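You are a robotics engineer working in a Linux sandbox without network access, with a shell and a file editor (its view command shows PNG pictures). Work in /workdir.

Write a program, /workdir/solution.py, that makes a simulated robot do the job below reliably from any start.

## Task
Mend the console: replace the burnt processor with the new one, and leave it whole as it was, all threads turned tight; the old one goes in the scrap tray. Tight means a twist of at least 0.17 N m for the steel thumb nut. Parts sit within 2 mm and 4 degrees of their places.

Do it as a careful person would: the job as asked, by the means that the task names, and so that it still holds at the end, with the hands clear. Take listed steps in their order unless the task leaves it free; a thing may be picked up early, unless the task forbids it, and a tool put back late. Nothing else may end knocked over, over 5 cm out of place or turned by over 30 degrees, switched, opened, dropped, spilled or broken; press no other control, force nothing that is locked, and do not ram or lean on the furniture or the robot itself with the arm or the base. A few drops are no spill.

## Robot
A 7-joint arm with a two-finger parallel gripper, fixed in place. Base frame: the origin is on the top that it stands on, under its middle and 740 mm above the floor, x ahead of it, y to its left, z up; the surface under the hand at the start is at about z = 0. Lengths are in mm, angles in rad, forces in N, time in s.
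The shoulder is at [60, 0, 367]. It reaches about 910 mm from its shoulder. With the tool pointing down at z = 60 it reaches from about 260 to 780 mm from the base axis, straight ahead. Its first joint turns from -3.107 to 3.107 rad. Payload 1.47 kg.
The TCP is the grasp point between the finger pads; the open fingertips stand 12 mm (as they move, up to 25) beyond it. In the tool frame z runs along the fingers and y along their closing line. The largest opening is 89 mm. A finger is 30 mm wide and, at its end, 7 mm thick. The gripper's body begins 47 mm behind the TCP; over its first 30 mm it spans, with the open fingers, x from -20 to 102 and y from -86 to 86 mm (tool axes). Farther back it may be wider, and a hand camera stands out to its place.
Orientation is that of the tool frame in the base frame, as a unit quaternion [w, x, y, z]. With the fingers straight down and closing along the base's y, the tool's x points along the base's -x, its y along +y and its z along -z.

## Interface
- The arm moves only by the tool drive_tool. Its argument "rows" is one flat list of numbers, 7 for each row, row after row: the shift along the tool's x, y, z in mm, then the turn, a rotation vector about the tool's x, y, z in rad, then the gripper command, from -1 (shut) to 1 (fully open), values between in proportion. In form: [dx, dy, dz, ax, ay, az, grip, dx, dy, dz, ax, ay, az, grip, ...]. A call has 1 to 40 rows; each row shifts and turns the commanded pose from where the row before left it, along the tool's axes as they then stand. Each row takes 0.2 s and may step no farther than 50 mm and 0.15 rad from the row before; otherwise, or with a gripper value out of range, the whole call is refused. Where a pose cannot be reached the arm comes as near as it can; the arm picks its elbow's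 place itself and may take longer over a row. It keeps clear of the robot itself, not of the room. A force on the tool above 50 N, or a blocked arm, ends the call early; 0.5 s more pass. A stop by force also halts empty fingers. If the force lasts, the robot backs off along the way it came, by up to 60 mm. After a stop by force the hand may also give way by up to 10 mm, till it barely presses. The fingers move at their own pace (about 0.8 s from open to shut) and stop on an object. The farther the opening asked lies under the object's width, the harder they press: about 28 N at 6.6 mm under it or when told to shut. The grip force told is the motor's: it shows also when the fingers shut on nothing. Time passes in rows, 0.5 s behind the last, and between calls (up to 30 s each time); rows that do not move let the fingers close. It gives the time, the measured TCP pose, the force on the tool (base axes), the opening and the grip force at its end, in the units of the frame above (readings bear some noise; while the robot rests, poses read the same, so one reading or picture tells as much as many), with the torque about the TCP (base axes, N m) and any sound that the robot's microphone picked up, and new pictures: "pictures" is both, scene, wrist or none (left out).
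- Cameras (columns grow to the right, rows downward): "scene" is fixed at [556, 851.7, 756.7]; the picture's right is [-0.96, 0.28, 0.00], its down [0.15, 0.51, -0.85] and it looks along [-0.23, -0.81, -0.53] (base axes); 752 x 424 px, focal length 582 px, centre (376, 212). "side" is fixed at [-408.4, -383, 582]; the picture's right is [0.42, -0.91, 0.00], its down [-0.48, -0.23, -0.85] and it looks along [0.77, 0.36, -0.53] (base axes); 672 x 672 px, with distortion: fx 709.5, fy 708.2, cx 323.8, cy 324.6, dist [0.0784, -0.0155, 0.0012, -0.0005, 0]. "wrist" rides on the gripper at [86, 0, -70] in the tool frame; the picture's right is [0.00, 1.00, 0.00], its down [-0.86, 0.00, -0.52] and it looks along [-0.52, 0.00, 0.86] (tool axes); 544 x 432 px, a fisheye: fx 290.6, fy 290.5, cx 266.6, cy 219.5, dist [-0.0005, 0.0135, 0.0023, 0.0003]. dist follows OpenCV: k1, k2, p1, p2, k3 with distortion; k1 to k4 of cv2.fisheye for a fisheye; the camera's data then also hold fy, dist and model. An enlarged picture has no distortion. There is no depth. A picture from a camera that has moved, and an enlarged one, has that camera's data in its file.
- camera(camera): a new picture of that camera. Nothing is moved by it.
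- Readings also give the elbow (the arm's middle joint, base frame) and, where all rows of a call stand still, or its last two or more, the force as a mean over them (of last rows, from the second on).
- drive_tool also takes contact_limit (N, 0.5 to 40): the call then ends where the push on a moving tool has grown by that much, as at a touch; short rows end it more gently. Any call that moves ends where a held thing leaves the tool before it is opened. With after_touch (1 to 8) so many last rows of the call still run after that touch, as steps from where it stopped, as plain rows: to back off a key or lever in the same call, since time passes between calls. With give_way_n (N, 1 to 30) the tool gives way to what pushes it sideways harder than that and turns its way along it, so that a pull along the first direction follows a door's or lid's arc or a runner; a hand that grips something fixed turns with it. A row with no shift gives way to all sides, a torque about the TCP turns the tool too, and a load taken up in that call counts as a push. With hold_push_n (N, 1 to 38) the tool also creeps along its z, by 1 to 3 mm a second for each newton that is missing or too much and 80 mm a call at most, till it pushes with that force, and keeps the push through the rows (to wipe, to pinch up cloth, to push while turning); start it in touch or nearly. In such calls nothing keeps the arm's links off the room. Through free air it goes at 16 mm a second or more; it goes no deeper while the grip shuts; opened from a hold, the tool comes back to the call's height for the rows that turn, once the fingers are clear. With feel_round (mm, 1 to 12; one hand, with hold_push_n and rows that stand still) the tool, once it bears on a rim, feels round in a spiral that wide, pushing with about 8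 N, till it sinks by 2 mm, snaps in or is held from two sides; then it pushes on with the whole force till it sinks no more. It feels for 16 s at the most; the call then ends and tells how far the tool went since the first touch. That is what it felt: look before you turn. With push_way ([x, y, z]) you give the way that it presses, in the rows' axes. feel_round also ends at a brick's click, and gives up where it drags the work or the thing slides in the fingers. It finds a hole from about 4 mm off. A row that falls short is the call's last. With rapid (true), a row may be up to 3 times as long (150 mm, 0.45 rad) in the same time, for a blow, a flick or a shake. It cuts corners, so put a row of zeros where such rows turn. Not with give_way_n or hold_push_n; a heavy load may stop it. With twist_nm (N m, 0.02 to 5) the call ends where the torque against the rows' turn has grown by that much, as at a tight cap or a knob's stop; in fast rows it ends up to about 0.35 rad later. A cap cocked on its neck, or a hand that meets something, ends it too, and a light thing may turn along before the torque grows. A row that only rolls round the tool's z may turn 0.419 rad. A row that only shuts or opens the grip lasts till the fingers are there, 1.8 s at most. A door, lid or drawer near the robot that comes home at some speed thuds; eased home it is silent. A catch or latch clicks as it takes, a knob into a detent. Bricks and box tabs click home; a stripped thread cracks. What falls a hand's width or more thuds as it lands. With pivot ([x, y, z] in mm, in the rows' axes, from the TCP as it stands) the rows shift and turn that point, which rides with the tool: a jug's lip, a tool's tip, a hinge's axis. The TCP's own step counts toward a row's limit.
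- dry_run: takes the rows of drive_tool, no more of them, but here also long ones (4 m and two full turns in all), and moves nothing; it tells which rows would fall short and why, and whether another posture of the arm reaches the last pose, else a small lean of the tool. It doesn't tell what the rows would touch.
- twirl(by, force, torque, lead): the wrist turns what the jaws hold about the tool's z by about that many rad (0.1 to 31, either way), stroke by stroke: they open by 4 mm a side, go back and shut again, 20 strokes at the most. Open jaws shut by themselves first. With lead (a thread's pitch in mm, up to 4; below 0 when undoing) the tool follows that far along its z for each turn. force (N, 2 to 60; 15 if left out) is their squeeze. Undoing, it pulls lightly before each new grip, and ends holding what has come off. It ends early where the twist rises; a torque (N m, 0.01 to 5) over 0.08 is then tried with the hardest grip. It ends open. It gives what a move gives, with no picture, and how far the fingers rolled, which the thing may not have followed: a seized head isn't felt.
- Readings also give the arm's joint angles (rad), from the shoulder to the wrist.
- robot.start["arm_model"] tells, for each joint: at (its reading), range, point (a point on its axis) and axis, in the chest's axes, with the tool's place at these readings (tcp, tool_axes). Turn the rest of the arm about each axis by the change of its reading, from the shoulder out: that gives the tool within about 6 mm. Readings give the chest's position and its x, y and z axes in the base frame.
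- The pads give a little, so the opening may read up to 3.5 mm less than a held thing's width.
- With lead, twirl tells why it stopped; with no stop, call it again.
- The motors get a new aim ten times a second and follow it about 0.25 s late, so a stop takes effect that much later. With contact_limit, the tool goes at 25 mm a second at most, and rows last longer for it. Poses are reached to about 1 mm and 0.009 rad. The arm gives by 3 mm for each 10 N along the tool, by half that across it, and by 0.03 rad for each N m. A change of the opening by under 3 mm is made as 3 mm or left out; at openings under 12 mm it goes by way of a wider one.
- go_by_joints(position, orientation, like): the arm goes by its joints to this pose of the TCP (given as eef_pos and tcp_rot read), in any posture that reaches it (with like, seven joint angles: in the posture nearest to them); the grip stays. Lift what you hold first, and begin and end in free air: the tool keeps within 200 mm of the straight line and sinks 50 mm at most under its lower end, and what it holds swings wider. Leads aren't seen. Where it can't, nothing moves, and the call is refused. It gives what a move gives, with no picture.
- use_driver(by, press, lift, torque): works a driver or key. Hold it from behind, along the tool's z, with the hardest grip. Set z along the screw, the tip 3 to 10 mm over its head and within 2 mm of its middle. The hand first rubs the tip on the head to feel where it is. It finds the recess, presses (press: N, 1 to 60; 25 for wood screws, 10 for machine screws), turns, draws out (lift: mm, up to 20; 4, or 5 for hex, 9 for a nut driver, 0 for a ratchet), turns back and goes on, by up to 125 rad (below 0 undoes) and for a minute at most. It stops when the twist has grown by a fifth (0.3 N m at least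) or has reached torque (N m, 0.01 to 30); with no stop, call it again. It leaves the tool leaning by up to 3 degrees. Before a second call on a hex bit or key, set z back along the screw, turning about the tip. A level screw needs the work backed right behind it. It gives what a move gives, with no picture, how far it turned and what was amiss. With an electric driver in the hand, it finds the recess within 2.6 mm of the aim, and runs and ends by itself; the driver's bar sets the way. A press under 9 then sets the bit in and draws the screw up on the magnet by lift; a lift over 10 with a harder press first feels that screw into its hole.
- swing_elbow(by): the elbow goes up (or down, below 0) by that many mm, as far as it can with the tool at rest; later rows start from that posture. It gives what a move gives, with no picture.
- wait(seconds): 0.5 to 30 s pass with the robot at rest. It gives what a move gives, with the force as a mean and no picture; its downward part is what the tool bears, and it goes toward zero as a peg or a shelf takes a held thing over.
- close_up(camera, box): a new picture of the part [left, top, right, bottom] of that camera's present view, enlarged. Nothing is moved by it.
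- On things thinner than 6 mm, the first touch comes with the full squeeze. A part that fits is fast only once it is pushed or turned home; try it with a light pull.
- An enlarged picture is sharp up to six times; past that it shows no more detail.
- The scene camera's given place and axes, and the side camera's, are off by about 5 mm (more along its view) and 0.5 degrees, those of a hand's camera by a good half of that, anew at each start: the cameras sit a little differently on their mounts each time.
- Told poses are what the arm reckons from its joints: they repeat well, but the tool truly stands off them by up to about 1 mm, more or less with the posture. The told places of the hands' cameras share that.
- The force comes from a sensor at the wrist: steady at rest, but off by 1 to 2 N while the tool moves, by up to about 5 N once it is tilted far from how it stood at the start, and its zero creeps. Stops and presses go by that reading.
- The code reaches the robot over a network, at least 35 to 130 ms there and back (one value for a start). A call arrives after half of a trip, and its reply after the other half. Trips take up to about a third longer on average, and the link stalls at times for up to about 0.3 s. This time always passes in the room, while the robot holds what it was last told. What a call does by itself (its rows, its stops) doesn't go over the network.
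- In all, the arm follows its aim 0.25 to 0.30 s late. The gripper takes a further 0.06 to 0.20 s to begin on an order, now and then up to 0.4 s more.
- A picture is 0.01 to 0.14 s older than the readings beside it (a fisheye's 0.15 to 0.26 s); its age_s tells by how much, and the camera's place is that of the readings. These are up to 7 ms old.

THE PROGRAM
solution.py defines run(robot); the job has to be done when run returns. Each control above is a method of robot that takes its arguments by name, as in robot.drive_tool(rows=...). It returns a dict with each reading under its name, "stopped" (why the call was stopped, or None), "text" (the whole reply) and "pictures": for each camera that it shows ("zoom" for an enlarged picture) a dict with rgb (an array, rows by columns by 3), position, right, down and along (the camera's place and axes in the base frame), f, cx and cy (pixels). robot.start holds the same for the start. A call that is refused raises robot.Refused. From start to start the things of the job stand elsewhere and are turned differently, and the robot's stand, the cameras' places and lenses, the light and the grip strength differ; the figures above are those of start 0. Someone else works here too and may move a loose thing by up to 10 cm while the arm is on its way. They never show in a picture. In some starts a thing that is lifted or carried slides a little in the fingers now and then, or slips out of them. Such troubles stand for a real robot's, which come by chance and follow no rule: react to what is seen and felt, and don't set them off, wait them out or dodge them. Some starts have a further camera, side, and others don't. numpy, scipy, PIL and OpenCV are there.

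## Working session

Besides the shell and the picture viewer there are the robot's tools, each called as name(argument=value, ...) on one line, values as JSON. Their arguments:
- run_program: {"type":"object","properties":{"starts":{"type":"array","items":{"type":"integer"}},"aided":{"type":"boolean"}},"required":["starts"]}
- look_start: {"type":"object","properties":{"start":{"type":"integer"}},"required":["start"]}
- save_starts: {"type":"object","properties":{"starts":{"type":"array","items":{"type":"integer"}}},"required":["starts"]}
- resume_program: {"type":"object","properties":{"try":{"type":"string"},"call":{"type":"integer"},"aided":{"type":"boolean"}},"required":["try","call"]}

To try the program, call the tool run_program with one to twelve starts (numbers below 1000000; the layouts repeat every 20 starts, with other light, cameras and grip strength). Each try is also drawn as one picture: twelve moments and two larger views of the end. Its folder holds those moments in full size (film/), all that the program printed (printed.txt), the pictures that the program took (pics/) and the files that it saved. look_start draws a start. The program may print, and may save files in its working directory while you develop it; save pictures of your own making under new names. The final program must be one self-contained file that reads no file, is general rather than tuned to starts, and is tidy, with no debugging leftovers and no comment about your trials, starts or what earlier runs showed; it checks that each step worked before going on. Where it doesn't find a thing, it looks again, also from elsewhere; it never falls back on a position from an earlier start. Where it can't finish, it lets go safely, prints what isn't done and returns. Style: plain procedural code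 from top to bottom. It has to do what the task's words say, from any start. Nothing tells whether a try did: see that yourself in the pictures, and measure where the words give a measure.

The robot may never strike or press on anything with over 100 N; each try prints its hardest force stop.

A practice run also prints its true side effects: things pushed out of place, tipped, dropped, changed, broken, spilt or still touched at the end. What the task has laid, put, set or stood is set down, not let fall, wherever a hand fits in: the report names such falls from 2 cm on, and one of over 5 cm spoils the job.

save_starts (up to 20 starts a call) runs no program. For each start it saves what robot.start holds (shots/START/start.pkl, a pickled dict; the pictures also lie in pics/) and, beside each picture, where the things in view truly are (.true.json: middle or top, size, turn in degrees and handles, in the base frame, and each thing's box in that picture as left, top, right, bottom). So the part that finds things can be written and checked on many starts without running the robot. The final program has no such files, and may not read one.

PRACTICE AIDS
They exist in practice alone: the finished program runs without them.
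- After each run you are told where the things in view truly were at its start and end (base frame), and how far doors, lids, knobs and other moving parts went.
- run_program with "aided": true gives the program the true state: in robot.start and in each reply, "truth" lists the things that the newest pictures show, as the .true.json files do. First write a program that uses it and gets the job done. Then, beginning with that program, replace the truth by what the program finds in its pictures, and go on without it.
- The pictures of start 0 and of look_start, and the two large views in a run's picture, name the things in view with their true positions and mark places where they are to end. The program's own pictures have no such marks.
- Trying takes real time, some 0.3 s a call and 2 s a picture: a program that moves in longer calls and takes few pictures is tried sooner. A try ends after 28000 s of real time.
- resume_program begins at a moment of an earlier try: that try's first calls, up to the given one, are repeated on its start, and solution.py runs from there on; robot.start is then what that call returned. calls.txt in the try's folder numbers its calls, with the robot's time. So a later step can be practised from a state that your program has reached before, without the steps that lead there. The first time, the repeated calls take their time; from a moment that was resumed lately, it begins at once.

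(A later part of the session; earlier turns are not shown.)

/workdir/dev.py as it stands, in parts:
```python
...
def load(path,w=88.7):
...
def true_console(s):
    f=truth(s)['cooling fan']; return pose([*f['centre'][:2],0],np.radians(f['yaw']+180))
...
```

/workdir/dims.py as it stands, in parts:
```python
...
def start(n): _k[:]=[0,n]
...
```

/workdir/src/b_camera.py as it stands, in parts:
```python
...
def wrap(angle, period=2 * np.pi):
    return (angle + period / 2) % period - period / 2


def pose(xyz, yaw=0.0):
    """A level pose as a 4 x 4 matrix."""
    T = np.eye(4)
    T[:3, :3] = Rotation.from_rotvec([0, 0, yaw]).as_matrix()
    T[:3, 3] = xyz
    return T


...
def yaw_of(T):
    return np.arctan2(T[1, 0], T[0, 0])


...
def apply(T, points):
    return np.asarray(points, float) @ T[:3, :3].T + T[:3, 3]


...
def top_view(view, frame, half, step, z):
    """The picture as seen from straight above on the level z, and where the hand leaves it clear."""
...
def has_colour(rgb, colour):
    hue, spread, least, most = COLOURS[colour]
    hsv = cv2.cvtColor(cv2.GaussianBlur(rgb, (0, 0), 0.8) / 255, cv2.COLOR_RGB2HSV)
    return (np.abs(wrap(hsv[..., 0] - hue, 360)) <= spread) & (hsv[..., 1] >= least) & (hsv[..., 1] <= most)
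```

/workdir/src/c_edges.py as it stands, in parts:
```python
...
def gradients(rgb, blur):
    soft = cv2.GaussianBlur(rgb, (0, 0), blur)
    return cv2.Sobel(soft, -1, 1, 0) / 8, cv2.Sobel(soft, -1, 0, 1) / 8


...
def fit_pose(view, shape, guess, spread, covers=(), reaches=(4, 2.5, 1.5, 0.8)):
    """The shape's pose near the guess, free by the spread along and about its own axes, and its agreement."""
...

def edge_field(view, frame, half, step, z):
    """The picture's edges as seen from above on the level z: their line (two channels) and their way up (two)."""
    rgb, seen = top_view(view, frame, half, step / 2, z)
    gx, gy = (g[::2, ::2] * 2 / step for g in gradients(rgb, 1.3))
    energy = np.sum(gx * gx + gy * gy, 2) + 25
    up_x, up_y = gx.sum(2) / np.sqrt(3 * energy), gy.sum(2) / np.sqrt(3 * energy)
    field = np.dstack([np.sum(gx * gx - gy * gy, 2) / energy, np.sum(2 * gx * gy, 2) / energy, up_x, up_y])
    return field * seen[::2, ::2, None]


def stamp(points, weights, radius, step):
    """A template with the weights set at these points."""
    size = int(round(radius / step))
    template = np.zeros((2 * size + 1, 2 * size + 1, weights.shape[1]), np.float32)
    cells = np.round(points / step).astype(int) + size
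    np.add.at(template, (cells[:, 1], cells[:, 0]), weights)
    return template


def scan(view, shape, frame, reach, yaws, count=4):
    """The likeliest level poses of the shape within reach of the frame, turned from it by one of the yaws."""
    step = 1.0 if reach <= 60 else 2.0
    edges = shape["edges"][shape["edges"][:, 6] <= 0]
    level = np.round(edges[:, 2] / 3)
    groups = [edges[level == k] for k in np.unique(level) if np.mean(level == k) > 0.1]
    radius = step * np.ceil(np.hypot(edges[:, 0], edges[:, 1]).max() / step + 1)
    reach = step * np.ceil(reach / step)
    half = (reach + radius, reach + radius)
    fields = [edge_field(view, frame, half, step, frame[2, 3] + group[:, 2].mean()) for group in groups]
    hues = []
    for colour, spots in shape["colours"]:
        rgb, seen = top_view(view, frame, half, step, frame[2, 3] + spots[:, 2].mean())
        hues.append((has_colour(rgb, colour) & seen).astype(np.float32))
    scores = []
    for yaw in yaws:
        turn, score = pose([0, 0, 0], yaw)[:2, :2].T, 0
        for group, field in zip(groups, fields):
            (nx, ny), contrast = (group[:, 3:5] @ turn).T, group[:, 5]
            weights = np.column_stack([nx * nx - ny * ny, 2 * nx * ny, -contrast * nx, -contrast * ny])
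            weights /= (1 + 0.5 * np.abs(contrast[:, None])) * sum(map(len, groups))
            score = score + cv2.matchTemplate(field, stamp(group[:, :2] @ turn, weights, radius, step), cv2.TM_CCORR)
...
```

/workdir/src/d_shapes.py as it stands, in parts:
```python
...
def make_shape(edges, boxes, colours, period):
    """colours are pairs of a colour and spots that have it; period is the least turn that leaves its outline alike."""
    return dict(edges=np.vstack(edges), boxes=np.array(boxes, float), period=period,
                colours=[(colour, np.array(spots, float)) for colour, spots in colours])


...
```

```bash
cd /workdir && cut -c1-260 runs/006_start0/printed.txt | head -70; echo; grep -n "def run" -A70 runs/006_start0/solution.py | cut -c1-200 | head -60
```

```text
gj 479.0 [320.7, -137.1, 149.7] err [ 0.5  0.3 -0.3] [ 0  0 -1] F [-0.1, 0.3, 0.1] T [-0.07, -0.05, -0.02] w 59.7 stops so far: 1, the hardest at 79 N
nudge 480.6 [320.7, -137.4, 149.6] err [ 0.5  0.  -0.4] [-1  2 -1] F [-0.3, 0.2, 0.1] T [-0.05, -0.06, -0.02] w 59.7 stops so far: 1, the hardest at 79 N
nudge 482.2 [320.7, -137.6, 149.4] err [ 0.5 -0.2 -0.6] [-1  2 -1] F [-0.3, -0.1, -0.1] T [-0.01, -0.05, -0.02] w 59.7 stops so far: 1, the hardest at 79 N
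nudge 483.9 [320.7, -137.7, 149.9] err [ 0.5 -0.3 -0.1] [-1  2 -1] F [-0.5, 0.2, -0.3] T [-0.05, -0.09, -0.02] w 59.7 stops so far: 1, the hardest at 79 N
nudge 485.5 [320.8, -137.4, 149.9] err [ 0.6  0.  -0.1] [ 1  3 -1] F [-0.1, -0.1, -0.1] T [-0.02, -0.03, -0.02] w 59.7 stops so far: 1, the hardest at 79 N
at 487.5 [320.8, -137.4, 43.3] err [ 0.6  0.  -0.7] [ 1  3 -1] F [-0.2, 0.0, -0.1] T [-0.02, -0.04, -0.02] w 59.7 stops so far: 1, the hardest at 79 N
shut 489.2 [320.4, -137.4, 43.2] err [ 0.2  0.  -0.8] [-1  2 -1] F [-0.35, 0.17, 0.0] T [-0.1, -0.06, -0.02] w 51.7 stops so far: 1, the hardest at 79 N
lift 490.3 [320.2, -137.5, 44.9] err [ 0.  -0.1 -1.1] [-1  2 -1] F [-0.3, 0.2, -1.3] T [-0.05, -0.07, -0.03] w 51.7 stops so far: 1, the hardest at 79 N
lift 491.1 [320.0, -137.2, 46.7] err [-0.2  0.2 -1.3] [-1  2 -1] F [-0.3, 0.2, -1.2] T [-0.06, -0.05, -0.02] w 51.7 stops so far: 1, the hardest at 79 N
lift 491.9 [320.3, -137.5, 49.2] err [ 0.1 -0.1 -0.8] [-1  2 -1] F [-0.7, 0.2, -1.2] T [-0.05, -0.1, -0.03] w 51.7 stops so far: 1, the hardest at 79 N
lift 492.7 [320.3, -137.4, 51.2] err [ 0.1  0.  -0.8] [-1  2 -1] F [-0.4, 0.2, -1.3] T [-0.06, -0.06, -0.02] w 51.7 stops so far: 1, the hardest at 79 N
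tray 500.1 [137.3, -309.1, 36.3] err [ 0.3 -0.1  0. ] [-2  1 -1] F [-0.3, 0.0, -0.6] T [-0.07, -0.06, -0.02] w 51.7 stops so far: 1, the hardest at 79 N | stopped in row 8: the force on the tool changed by as much as was asked; the commanded pose now lies on t
    [('burnt processor', [320.0, -137.0, 25.0], -135.0, 0)]
at 514.0 [380.1, 85.5, 34.1] err [ 0.2 -0.4  0.1] [-3  3  0] F [-0.7, 0.1, -0.3] T [-0.03, -0.1, -0.02] w 58.0 stops so far: 1, the hardest at 79 N
shut 515.7 [380.1, 85.6, 34.4] err [ 0.2 -0.3  0.4] [-3  3  0] F [-0.48, 0.16, -0.04] T [-0.02, -0.08, -0.02] w 44.0 stops so far: 1, the hardest at 79 N
lift 517.3 [380.0, 86.6, 125.6] err [0.1 0.7 0.6] [-3  3  0] F [-0.6, 0.2, -0.6] T [-0.05, -0.11, -0.03] w 44.0 stops so far: 1, the hardest at 79 N
above 521.6 [320.8, -136.5, 53.0] err [0.6 0.9 1. ] [-3  3  0] F [-1.1, 0.9, 5.0] T [0.02, -0.01, 0.01] w 44.0 stops so far: 1, the hardest at 79 N
touch 522.7 [320.3, -136.4, 53.0] err [0.1 1.  0. ] [-3  3  0] F [-0.3, 0.3, 0.4] T [-0.06, -0.04, -0.02] w 44.0 stops so far: 1, the hardest at 79 N | stopped in row 2: the force on the tool changed by as much as was asked; the commanded pose now lies on the 
    [('new processor', [321.0, -136.0, 33.0], -135.0, 0)]
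push 524.9 [321.5, -137.5, 52.9] err [ 1.3 -0.1 -0.1] [-3  3  0] F [-1.69, 1.25, 9.46] T [-0.08, 0.08, 0.0] w 44.0 stops so far: 1, the hardest at 79 N
    [('new processor', [322.0, -137.0, 33.0], -135.0, 0)]
push 527.2 [322.1, -137.5, 52.9] err [ 1.9 -0.1 -0.1] [-2 -1  0] F [-3.99, 0.72, 19.2] T [0.25, 0.05, 0.0] w 44.0 stops so far: 1, the hardest at 79 N
    [('new processor', [323.0, -137.0, 33.0], -135.0, 0)]
open 529.6 [322.0, -138.8, 52.6] err [-0.1 -1.3 -0.3] [0 0 0] F [-0.37, 0.12, -0.23] T [-0.03, -0.05, -0.02] w 57.6 stops so far: 1, the hardest at 79 N
    [('new processor', [323.0, -137.0, 34.0], -135.0, 0), ('open console', [330.0, -147.0, 42.0], -135.0, 0)]
at 536.1 [504.5, -9.9, 31.2] err [0.5 0.2 0.2] [ 3 -1 -1] F [-0.3, 0.0, 0.0] T [-0.02, -0.05, -0.02] w 63.6 stops so far: 1, the hardest at 79 N
shut 537.7 [504.4, -9.9, 31.4] err [0.4 0.2 0.4] [ 3 -1 -1] F [-0.49, 0.12, -0.22] T [-0.05, -0.06, -0.01] w 0.0 stops so far: 1, the hardest at 79 N
above 542.1 [319.9, -137.7, 119.9] err [-0.3 -0.3  0.9] [ 3 -1 -4] F [-0.8, 0.1, -0.1] T [-0.04, -0.12, -0.02] w 0.0 stops so far: 1, the hardest at 79 N
touch 549.0 [320.4, -137.5, 62.2] err [ 0.2 -0.1  0. ] [ 3 -1 -4] F [-0.8, -0.1, 0.6] T [-0.03, -0.08, -0.02] w 0.0 stops so far: 1, the hardest at 79 N | stopped in row 31: the force on the tool changed by as much as was asked; the commanded pose now lies on 
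    [('heat sink', [137.0, -309.0, 41.0], 137.0, 0)]
open 550.9 [320.5, -137.5, 62.2] err [ 0.3 -0.1  0. ] [ 1 -2 -1] F [-0.45, 0.07, 0.27] T [-0.01, -0.05, -0.02] w 66.0 stops so far: 1, the hardest at 79 N
    [('heat sink', [137.0, -309.0, 41.0], 137.0, 0), ('open console', [330.0, -147.0, 42.0], -135.0, 0)]
at 555.9 [448.3, 32.4, 26.3] err [0.8 0.1 0.3] [ 3 -1  3] F [-0.4, 0.2, -0.2] T [-0.06, -0.07, -0.01] w 63.9 stops so far: 1, the hardest at 79 N
shut 557.6 [447.9, 32.4, 26.6] err [0.4 0.1 0.6] [ 1 -2  3] F [-0.56, 0.06, -0.04] T [-0.01, -0.06, -0.02] w 50.0 stops so far: 1, the hardest at 79 N
above 562.0 [320.1, -137.7, 101.7] err [-0.1 -0.3  0.2] [ 1 -2  2] F [-0.5, 0.5, -0.8] T [-0.1, -0.08, -0.01] w 50.0 stops so far: 1, the hardest at 79 N
touch 563.8 [320.1, -136.8, 96.3] err [-0.1  0.6  0. ] [ 1 -2  2] F [-0.2, 0.6, -0.2] T [-0.07, -0.08, -0.02] w 50.0 stops so far: 1, the hardest at 79 N | stopped in row 5: the force on the tool changed by as much as was asked; the commanded pose now lies on 
    [('cooling fan', [319.0, -138.0, 77.0], -135.0, 0)]
open 565.0 [320.2, -137.0, 96.2] err [ 0.   0.4 -0.1] [ 1 -2  3] F [-0.51, 0.1, -0.32] T [-0.02, -0.1, -0.02] w 66.0 stops so far: 1, the hardest at 79 N
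    [('cooling fan', [320.0, -137.0, 45.0], -135.0, 0), ('open console', [330.0, -148.0, 42.0], -135.0, 0)]
at 569.9 [292.1, 74.8, 28.1] err [-0.4  0.6 -0.4] [-3 -3  3] F [-0.4, -0.1, -0.3] T [-0.01, -0.07, -0.01] w 36.0 stops so far: 1, the hardest at 79 N
shut 571.1 [291.9, 74.7, 28.1] err [-0.6  0.5 -0.4] [-4 -2  3] F [-0.7, 0.06, 0.38] T [-0.06, -0.07, -0.01] w 24.5 stops so far: 1, the hardest at 79 N
above 577.7 [360.3, -98.1, 114.9] err [ 0.5 -0.3 -0.1] [-3 -3  3] F [-0.6, 0.3, -0.3] T [-0.06, -0.09, -0.02] w 24.5 stops so far: 1, the hardest at 79 N
touch 581.0 [359.5, -97.7, 102.6] err [-0.3  0.1  0. ] [-2 -1  3] F [-1.2, -0.7, -1.2] T [0.0, -0.05, 0.0] w 24.5 stops so far: 1, the hardest at 79 N | stopped in row 13: the force on the tool changed by as much as was asked; the commanded pose now lies on th
    [('steel thumb nut', [359.0, -98.0, 81.0], -141.0, 0), ('steel thumb nut', [359.0, 171.0, 7.0], -154.0, 0)]
twirl 646.0 [360.0, -97.7, 100.5] err [ 0.2  0.1 -2.1] [   5   -6 2484] F [-0.49, 0.18, -0.1] T [-0.03, -0.09, -0.02] w 37.6 stops so far: 1, the hardest at 79 N | fingers rolled: 19.513 | strokes: 7
    [('steel thumb nut', [359.0, -97.0, 79.0], 179.0, 0), ('steel thumb nut', [359.0, 171.0, 7.0], -154.0, 0), ('open console', [330.0, -147.0, 42.0], -135.0, 0)]
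twirl 707.9 [359.5, -97.8, 97.8] err [-0.3  0.  -4.8] [   0   -6 2308] F [-0.72, 0.31, 0.01] T [-0.06, -0.07, -0.03] w 37.2 stops so far: 1, the hardest at 79 N | fingers rolled: 15.882 | strokes: 6
    [('steel thumb nut', [359.0, -97.0, 77.0], -13.0, 0), ('steel thumb nut', [359.0, 171.0, 7.0], -154.0, 0), ('open console', [330.0, -147.0, 42.0], -135.0, 0)]
twirl 733.1 [359.4, -97.6, 97.1] err [-0.4  0.2 -5.5] [    1    -2 -2447] F [-0.71, 0.33, -0.19] T [-0.08, -0.1, -0.02] w 37.2 stops so far: 1, the hardest at 79 N | fingers rolled: 2.129 | strokes: 3 | stopped: the twist at the wrist rose to the torque asked 
    [('steel thumb nut', [359.0, -97.0, 76.0], -141.0, 0), ('steel thumb nut', [359.0, 171.0, 7.0], -154.0, 0), ('open console', [330.0, -147.0, 42.0], -135.0, 0)]
at 739.3 [306.5, 118.2, 28.2] err [ 0.7  0.2 -0.3] [-3 -3  3] F [-0.7, 0.2, -0.4] T [-0.07, -0.11, -0.03] w 36.0 stops so far: 1, the hardest at 79 N
shut 740.7 [306.4, 118.1, 28.2] err [ 0.6  0.1 -0.3] [-3 -3  3] F [-0.63, 0.25, -0.24] T [-0.08, -0.13, -0.03] w 0.0 stops so far: 1, the hardest at 79 N
above 747.0 [281.4, -177.3, 114.4] err [ 0.8 -0.3 -0.6] [ 0 -4  3] F [-0.5, 0.3, -0.5] T [-0.08, -0.08, -0.03] w 0.0 stops so far: 1, the hardest at 79 N
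touch 749.6 [281.0, -177.9, 107.0] err [ 0.4 -0.9  0. ] [-3 -3  3] F [-0.7, 0.3, 0.4] T [-0.08, -0.11, -0.03] w 0.0 stops so far: 1, the hardest at 79 N | stopped in row 10: the force on the tool changed by as much as was asked; the commanded pose now lies on 
    [('steel thumb nut', [359.0, -97.0, 76.0], -141.0, 0), ('steel thumb nut', [359.0, 171.0, 7.0], -154.0, 0)]

96:def run(robot):
97-    r=init(robot); sync()
98-    R=down(np.radians(45))
99-    c=np.array([320.2,-137.4]); u=np.array([1,1])/2**.5; v=np.array([-1,1])/2**.5
100-    W=lambda b=[122,60,422,360]: robot.close_up(camera='wrist',box=b)
101-    go(robot,[*c,150],R,G(58))
102-    b('gj',gj(robot,[*c,150],R))
103-    for i in range(4):
104-        go(robot,[*c,152],R,G(58)); b('nudge',go(robot,[*c,150],R,G(58)))
105-    b('at',go(robot,[*c,44],R,G(58),step=20))
106-    b('shut',still(robot,-1,1)); zs(robot,[*c,24],40)
107-    W([170,150,370,350])
108-    for i in range(4): b('lift',go(robot,S['c']+[0,0,2],R,-1))
109-    go(robot,[*c,125],R,-1,step=25)
110-    W([170,150,370,350])
111-    T=np.array([137,-309.]); RT=down(np.radians(47-90))
112-    go(robot,[*T,125],RT,-1); go(robot,[*T,55],RT,-1)
113-    b('tray',go(robot,[*T,20],RT,-1,step=3,contact_limit=3))
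114-    still(robot,G(52),1); zs(robot,[*T,15],60)
115-    r=go(robot,[*T,130],RT,G(52),step=25,pictures='wrist'); tr(r,'burnt processor'); W()
116-    go(robot,[*c,130],R,G(58)); W(); zs(robot,[*c,20],35)
117-    go(robot,[*c,70],R,G(58)); W([190,100,350,260])
118-    go(robot,[*c,130],R,G(58))
119-    N=np.array([379.9,85.9])
120-    go(robot,[*N,130],R,G(58)); W()
121-    b('at',go(robot,[*N,34],R,G(58),step=20)); b('shut',still(robot,-1,1))
122-    b('lift',go(robot,[*N,125],R,-1,step=20)); W([170,150,370,350]); zs(robot,[*N,100],35)
123-    go(robot,[*c,125],R,-1)
124-    b('above',go(robot,[*c,52],R,-1,step=20)); W([170,150,370,350])
125-    r=go(robot,[*c,40],R,-1,step=1,contact_limit=4,pictures='wrist'); b('touch',r); tr(r,'new processor')
126-    for f in (10,20):
127-        r=still(robot,-1,8,hold_push_n=f,pictures='wrist'); b('push',r); tr(r,'new processor')
128-    sync(); zs(robot,[*c,24],40)
129-    b('open',still(robot,G(58),1))
130-    r=go(robot,[*c,150],R,G(68),step=25,pictures='wrist'); tr(r,'new processor','open console'); W()
131-    for name,z0,z,park in [('heat sink',31,60,c+u*220-v*40),('cooling fan',26,80.5,c+u*210+v*30)]:
132-        gj(robot,[*park,150],R)
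133-        b('at',go(robot,[*park,z0],R,G(64),step=20)); b('shut',still(robot,-1,1))
134-        go(robot,[*park,140],R,-1,step=25); go(robot,[*c,140],R,-1)
135-        zt=z+(54 if z<70 else 16)
136-        b('above',go(robot,[*c,zt+5],R,-1,step=20)); W([92,60,452,420])
137-        r=go(robot,[*c,z-5],R,-1,step=2,contact_limit=4,pictures='wrist'); b('touch',r); tr(r,name)
138-        b('open',still(robot,G(66),1))
139-        r=go(robot,[*c,150],R,G(68),step=25,pictures='wrist'); tr(r,name,'open console')
140-    for sg,park in [(1,np.array([292.5,74.2])),(-1,np.array([305.8,118]))]:
141-        A=c+sg*56*u
142-        gj(robot,[*park,150],R)
143-        b('at',go(robot,[*park,28.5],R,G(36),step=20)); b('shut',still(robot,-1,1))
144-        go(robot,[*park,140],R,-1,step=25); go(robot,[*A,140],R,-1)
145-        b('above',go(robot,[*A,115],R,-1,step=20)); W([190,180,350,340])
146-        r=go(robot,[*A,95],R,-1,step=1,contact_limit=3,pictures='wrist'); b('touch',r); tr(r,'steel thumb nut')
147-        if S['p'][2]>107:
148-            r=still(robot,-1,4,hold_push_n=8,feel_round=4,pictures='wrist'); b('feel',r); tr(r,'steel thumb nut')
149-        if sg<0: break
150-        for i in range(4):
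151-            r=note(robot.twirl(by=31,lead=0.8,force=25,torque=0.25)); b('twirl',r); tr(robot.camera(camera='wrist'),'steel thumb nut','open console')
152-            if 'stopped' in r['text']: break
153-        sync(); go(robot,S['c']+[0,0,45],None,G(40))
```

```bash
cd /workdir && sed -i 's/    step = 1.0 if reach <= 60 else 2.0/    step = 1.0 if reach <= 60 else 2.0 if reach <= 350 else 3.0/' src/c_edges.py && cat > t2.py <<'E'
exec(open('dev.py').read())
WHOLE=make_shape([CONSOLE['edges'][np.abs(CONSOLE['edges'][:,:2]).max(1)>60],FAN['edges'][:150]+[0,0,55,0,0,0,0]],np.vstack([CONSOLE['boxes'],[[-26,26,-26,26,16,69]]]),[('green',CONSOLE['colours'][0][1]),('blue',FAN['colours'][0][1]+[0,0,55])],2*np.pi)
for s in range(20):
    C=true_console(s); st=pickle.load(open(f'shots/{s}/start.pkl','rb')); out=[]
    for f in sorted(glob.glob(f'shots/{s}/pics/*.png')):
        v=load(f); t=time.time(); c=scan(v,WHOLE,pose([60,0,0]),720,np.radians(np.arange(0,360,6)),3)
        fs=[fit_pose(v,WHOLE,T,[8,8,5,.01,.01,.08],reaches=(8,5,3,2)) for T in c]
        out.append(f.split('_')[-1][:3]+' '+' '.join(f"{q:.2f}{'*' if np.linalg.norm((T-C)[:2,3])<25 and abs(wrap(yaw_of(T)-yaw_of(C)))<.1 else '~' if np.linalg.norm((T-C)[:2,3])<45 else ''}" for T,q in fs))
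    print(s,apply(np.linalg.inv(C),st['eef_pos']).round(),' | '.join(out),round(time.time()-t,1))
E
python3 t2.py
```

```text
Still running in the background as job /tmp/bash_jobs.1000/82a76267492f (pid 2183).
```

```bash
cat /tmp/bash_jobs.1000/82a76267492f/stdout /tmp/bash_jobs.1000/82a76267492f/stderr; kill -- -$(cat /tmp/bash_jobs.1000/82a76267492f/pid); cd /workdir; cat > t3.py <<'E'
exec(open('dev.py').read())
f=np.random.rand(560,560,4).astype(np.float32); t=np.random.rand(97,97,4).astype(np.float32)
a=time.time(); cv2.matchTemplate(f,t,cv2.TM_CCORR); print(time.time()-a)
a=time.time(); cv2.matchTemplate(f[...,0].copy(),t[...,0].copy(),cv2.TM_CCORR); print(time.time()-a)
g=np.ascontiguousarray(f.transpose(2,0,1)); s=np.zeros((464,464),np.float32)
a=time.time()
for i in range(100): cv2.scaleAdd(g[i%4,i%90:i%90+464,5:469],.3,s,s)
print(time.time()-a)
E
python3 t3.py
```

```text
0.14289331436157227
0.010276317596435547
0.020631790161132812
```

```bash
cd /workdir && python3 - <<'E'
s=open('/workdir/src/c_edges.py').read()
s=s[:s.index('def edge_field')]+'''def edge_field(view, frame, half, step, z):
    """The picture's edges as seen from above on the level z: two planes for their line, two for their brighter side."""
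    rgb, seen = top_view(view, frame, half, step / 2, z)
    gx, gy = (g[::2, ::2] * 2 / step for g in gradients(rgb, 1.3))
    energy = np.sum(gx * gx + gy * gy, 2) + 25
    planes = [np.sum(gx * gx - gy * gy, 2) / energy, np.sum(2 * gx * gy, 2) / energy,
              gx.sum(2) / np.sqrt(3 * energy), gy.sum(2) / np.sqrt(3 * energy)]
    return [(plane * seen[::2, ::2]).astype(np.float32) for plane in planes]


def shifted_sum(planes, offsets, weights, margin):
    """For each cell inside the margin, the weighted sum of the planes at these offsets from it."""
    size = len(planes[0]) - 2 * margin
    total = np.zeros((size, size), np.float32)
    for (col, row), shares in zip(np.round(offsets).astype(int) + margin, weights):
        for plane, share in zip(planes, shares):
            if share:
                cv2.scaleAdd(plane[row:row + size, col:col + size], float(share), total, total)
    return total


def scan(view, shape, frame, reach, yaws, count=4):
    """The likeliest level poses of the shape within reach of the frame, turned from it by one of the yaws."""
    step = 1.0 if reach <= 60 else 2.0 if reach <= 350 else 4.0
    edges = shape["edges"][shape["edges"][:, 6] <= 0]
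    edges = edges[np.random.default_rng(0).permutation(len(edges))[:110]]
    level = np.round(edges[:, 2] / 3)
    groups = [edges[level == k] for k in np.unique(level) if np.mean(level == k) > 0.08]
    margin = int(np.hypot(edges[:, 0], edges[:, 1]).max() / step + 2)
    reach = step * np.ceil(reach / step)
    half = (reach + margin * step,) * 2
    fields = [edge_field(view, frame, half, step, frame[2, 3] + group[:, 2].mean()) for group in groups]
    hues = []
    for colour, spots in shape["colours"]:
        rgb, seen = top_view(view, frame, half, step, frame[2, 3] + spots[:, 2].mean())
        hues.append((has_colour(rgb, colour) & seen).astype(np.float32))
    scores = []
    for yaw in yaws:
        turn, score = pose([0, 0, 0], yaw)[:2, :2].T, 0
        for group, field in zip(groups, fields):
            (nx, ny), contrast = (group[:, 3:5] @ turn).T, group[:, 5]
            weights = np.column_stack([nx * nx - ny * ny, 2 * nx * ny, -contrast * nx, -contrast * ny])
            weights /= (1 + 0.5 * np.abs(contrast[:, None])) * sum(map(len, groups))
            score += shifted_sum(field, group[:, :2] @ turn / step, weights, margin)
        for (_, spots), hue in zip(shape["colours"], hues):
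            score *= 0.2 + 0.8 * shifted_sum([hue], spots[:, :2] @ turn / step, np.ones((len(spots), 1)), margin) / len(spots)
        scores.append(score)
    best, turned = np.max(scores, 0), np.argmax(scores, 0)
    poses = []
    for _ in range(count):
        _, top, _, (col, row) = cv2.minMaxLoc(best)
        if top < 0.05:
            break
        poses.append(frame @ pose([col * step - reach, row * step - reach, 0], yaws[turned[row, col]]))
        cv2.circle(best, (col, row), 4, 0, -1)
    return poses
'''
open('/workdir/src/c_edges.py','w').write(s)
E
timeout 500 python3 -u t2.py
```

```text
0 [  14. -129.  352.] sce 0.78* 0.32~ 0.32~ | sid 0.80* 0.29~ 0.28~ | wri 0.39~ 0.23~ 0.30~ 2.8
1 [-78. 227. 290.] sce 0.81* 0.21~ 0.48* | sid 0.89* 0.36~ 0.36* | wri 0.75* 0.39* 0.47~ 2.7
2 [ 25.  94. 323.] sce 0.45~ 0.49~ 0.38~ | sid 0.75* 0.41* 0.32~ | wri 0.77* 0.38* 0.41~ 2.9
3 [334. 179. 318.] sce 0.41~ 0.38~ 0.37~ | sid 0.78* 0.29* 0.34~ | wri 0.84* 2.7
4 [-310.  -84.  320.] sce 0.79* 0.37~ 0.34* | sid 0.78* 0.28~ 0.26~ | wri 0.71* 0.28~ 0.39* 1.7
5 [156.   3. 328.] sce 0.80* 0.30~ 0.44~ | sid 0.36* 0.24~ 0.25~ | wri 0.79* 0.42* 0.33~ 2.6
6 [-395. -155.  271.] sce 0.80* 0.48~ 0.34~ | sid 0.79* 0.27~ 0.27~ | wri 0.69* 0.25~ 0.14~ 2.6
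7 [-61. 179. 356.] sce 0.83* 0.54* 0.29* | sid 0.78* 0.20~ 0.24~ | wri 0.70* 0.33~ 0.30* 2.6
8 [ 112. -148.  360.] sce 0.79* 0.21* 0.31~ | sid 0.71* 0.22~ 0.15* | wri  2.5
9 [-202.  386.  307.] sce 0.76* 0.35~ 0.39* | sid 0.76* 0.38~ 0.29~ | wri 0.39~ 0.40~ 0.21~ 2.6
10 [-74. 405. 287.] sce 0.82* 0.46~ 0.39~ | sid 0.80* 0.41* 0.51~ | wri 0.42~ 0.19~ 0.35~ 2.8
11 [ 94. -50. 313.] sce 0.82* 0.39~ 0.40~ | sid 0.37* 0.32~ 0.17~ | wri 0.81* 0.27~ 0.22~ 1.9
12 [-287.  -57.  284.] sce 0.72* 0.40~ 0.39~ | sid 0.81* 0.37~ 0.14~ | wri 0.70* 0.23~ 0.24~ 2.8
13 [128. -72. 280.] sce 0.82* 0.37~ 0.39* | sid 0.87* 0.33~ 0.44* | wri 0.77* 2.3
14 [-156.  365.  259.] sce 0.73* 0.35~ 0.33~ | sid 0.84* 0.50~ 0.45~ | wri 0.43~ 0.21~ 2.6
15 [-10. 321. 286.] sce 0.81* 0.40* 0.40~ | sid 0.27~ 0.23~ 0.34~ | wri 0.41~ 0.28~ 2.6
16 [297. 234. 349.] sce 0.33~ 0.45~ 0.17~ | sid 0.82* 0.22~ 0.41* | wri 0.82* 0.46* 0.38~ 2.5
17 [-238. -177.  340.] sce 0.76* 0.39~ 0.37* | sid 0.38* 0.27~ 0.41* | wri 0.33* 0.33* 0.23~ 2.6
18 [-212. -170.  298.] sce 0.82* 0.53~ 0.37~ | sid 0.73* 0.41~ 0.36~ | wri 0.64* 2.3
19 [ -62. -209.  367.] sce 0.77* 0.34~ 0.26~ | sid 0.82* 0.27~ 0.20* | wri 0.29~ 0.20~ 0.19~ 2.6
```

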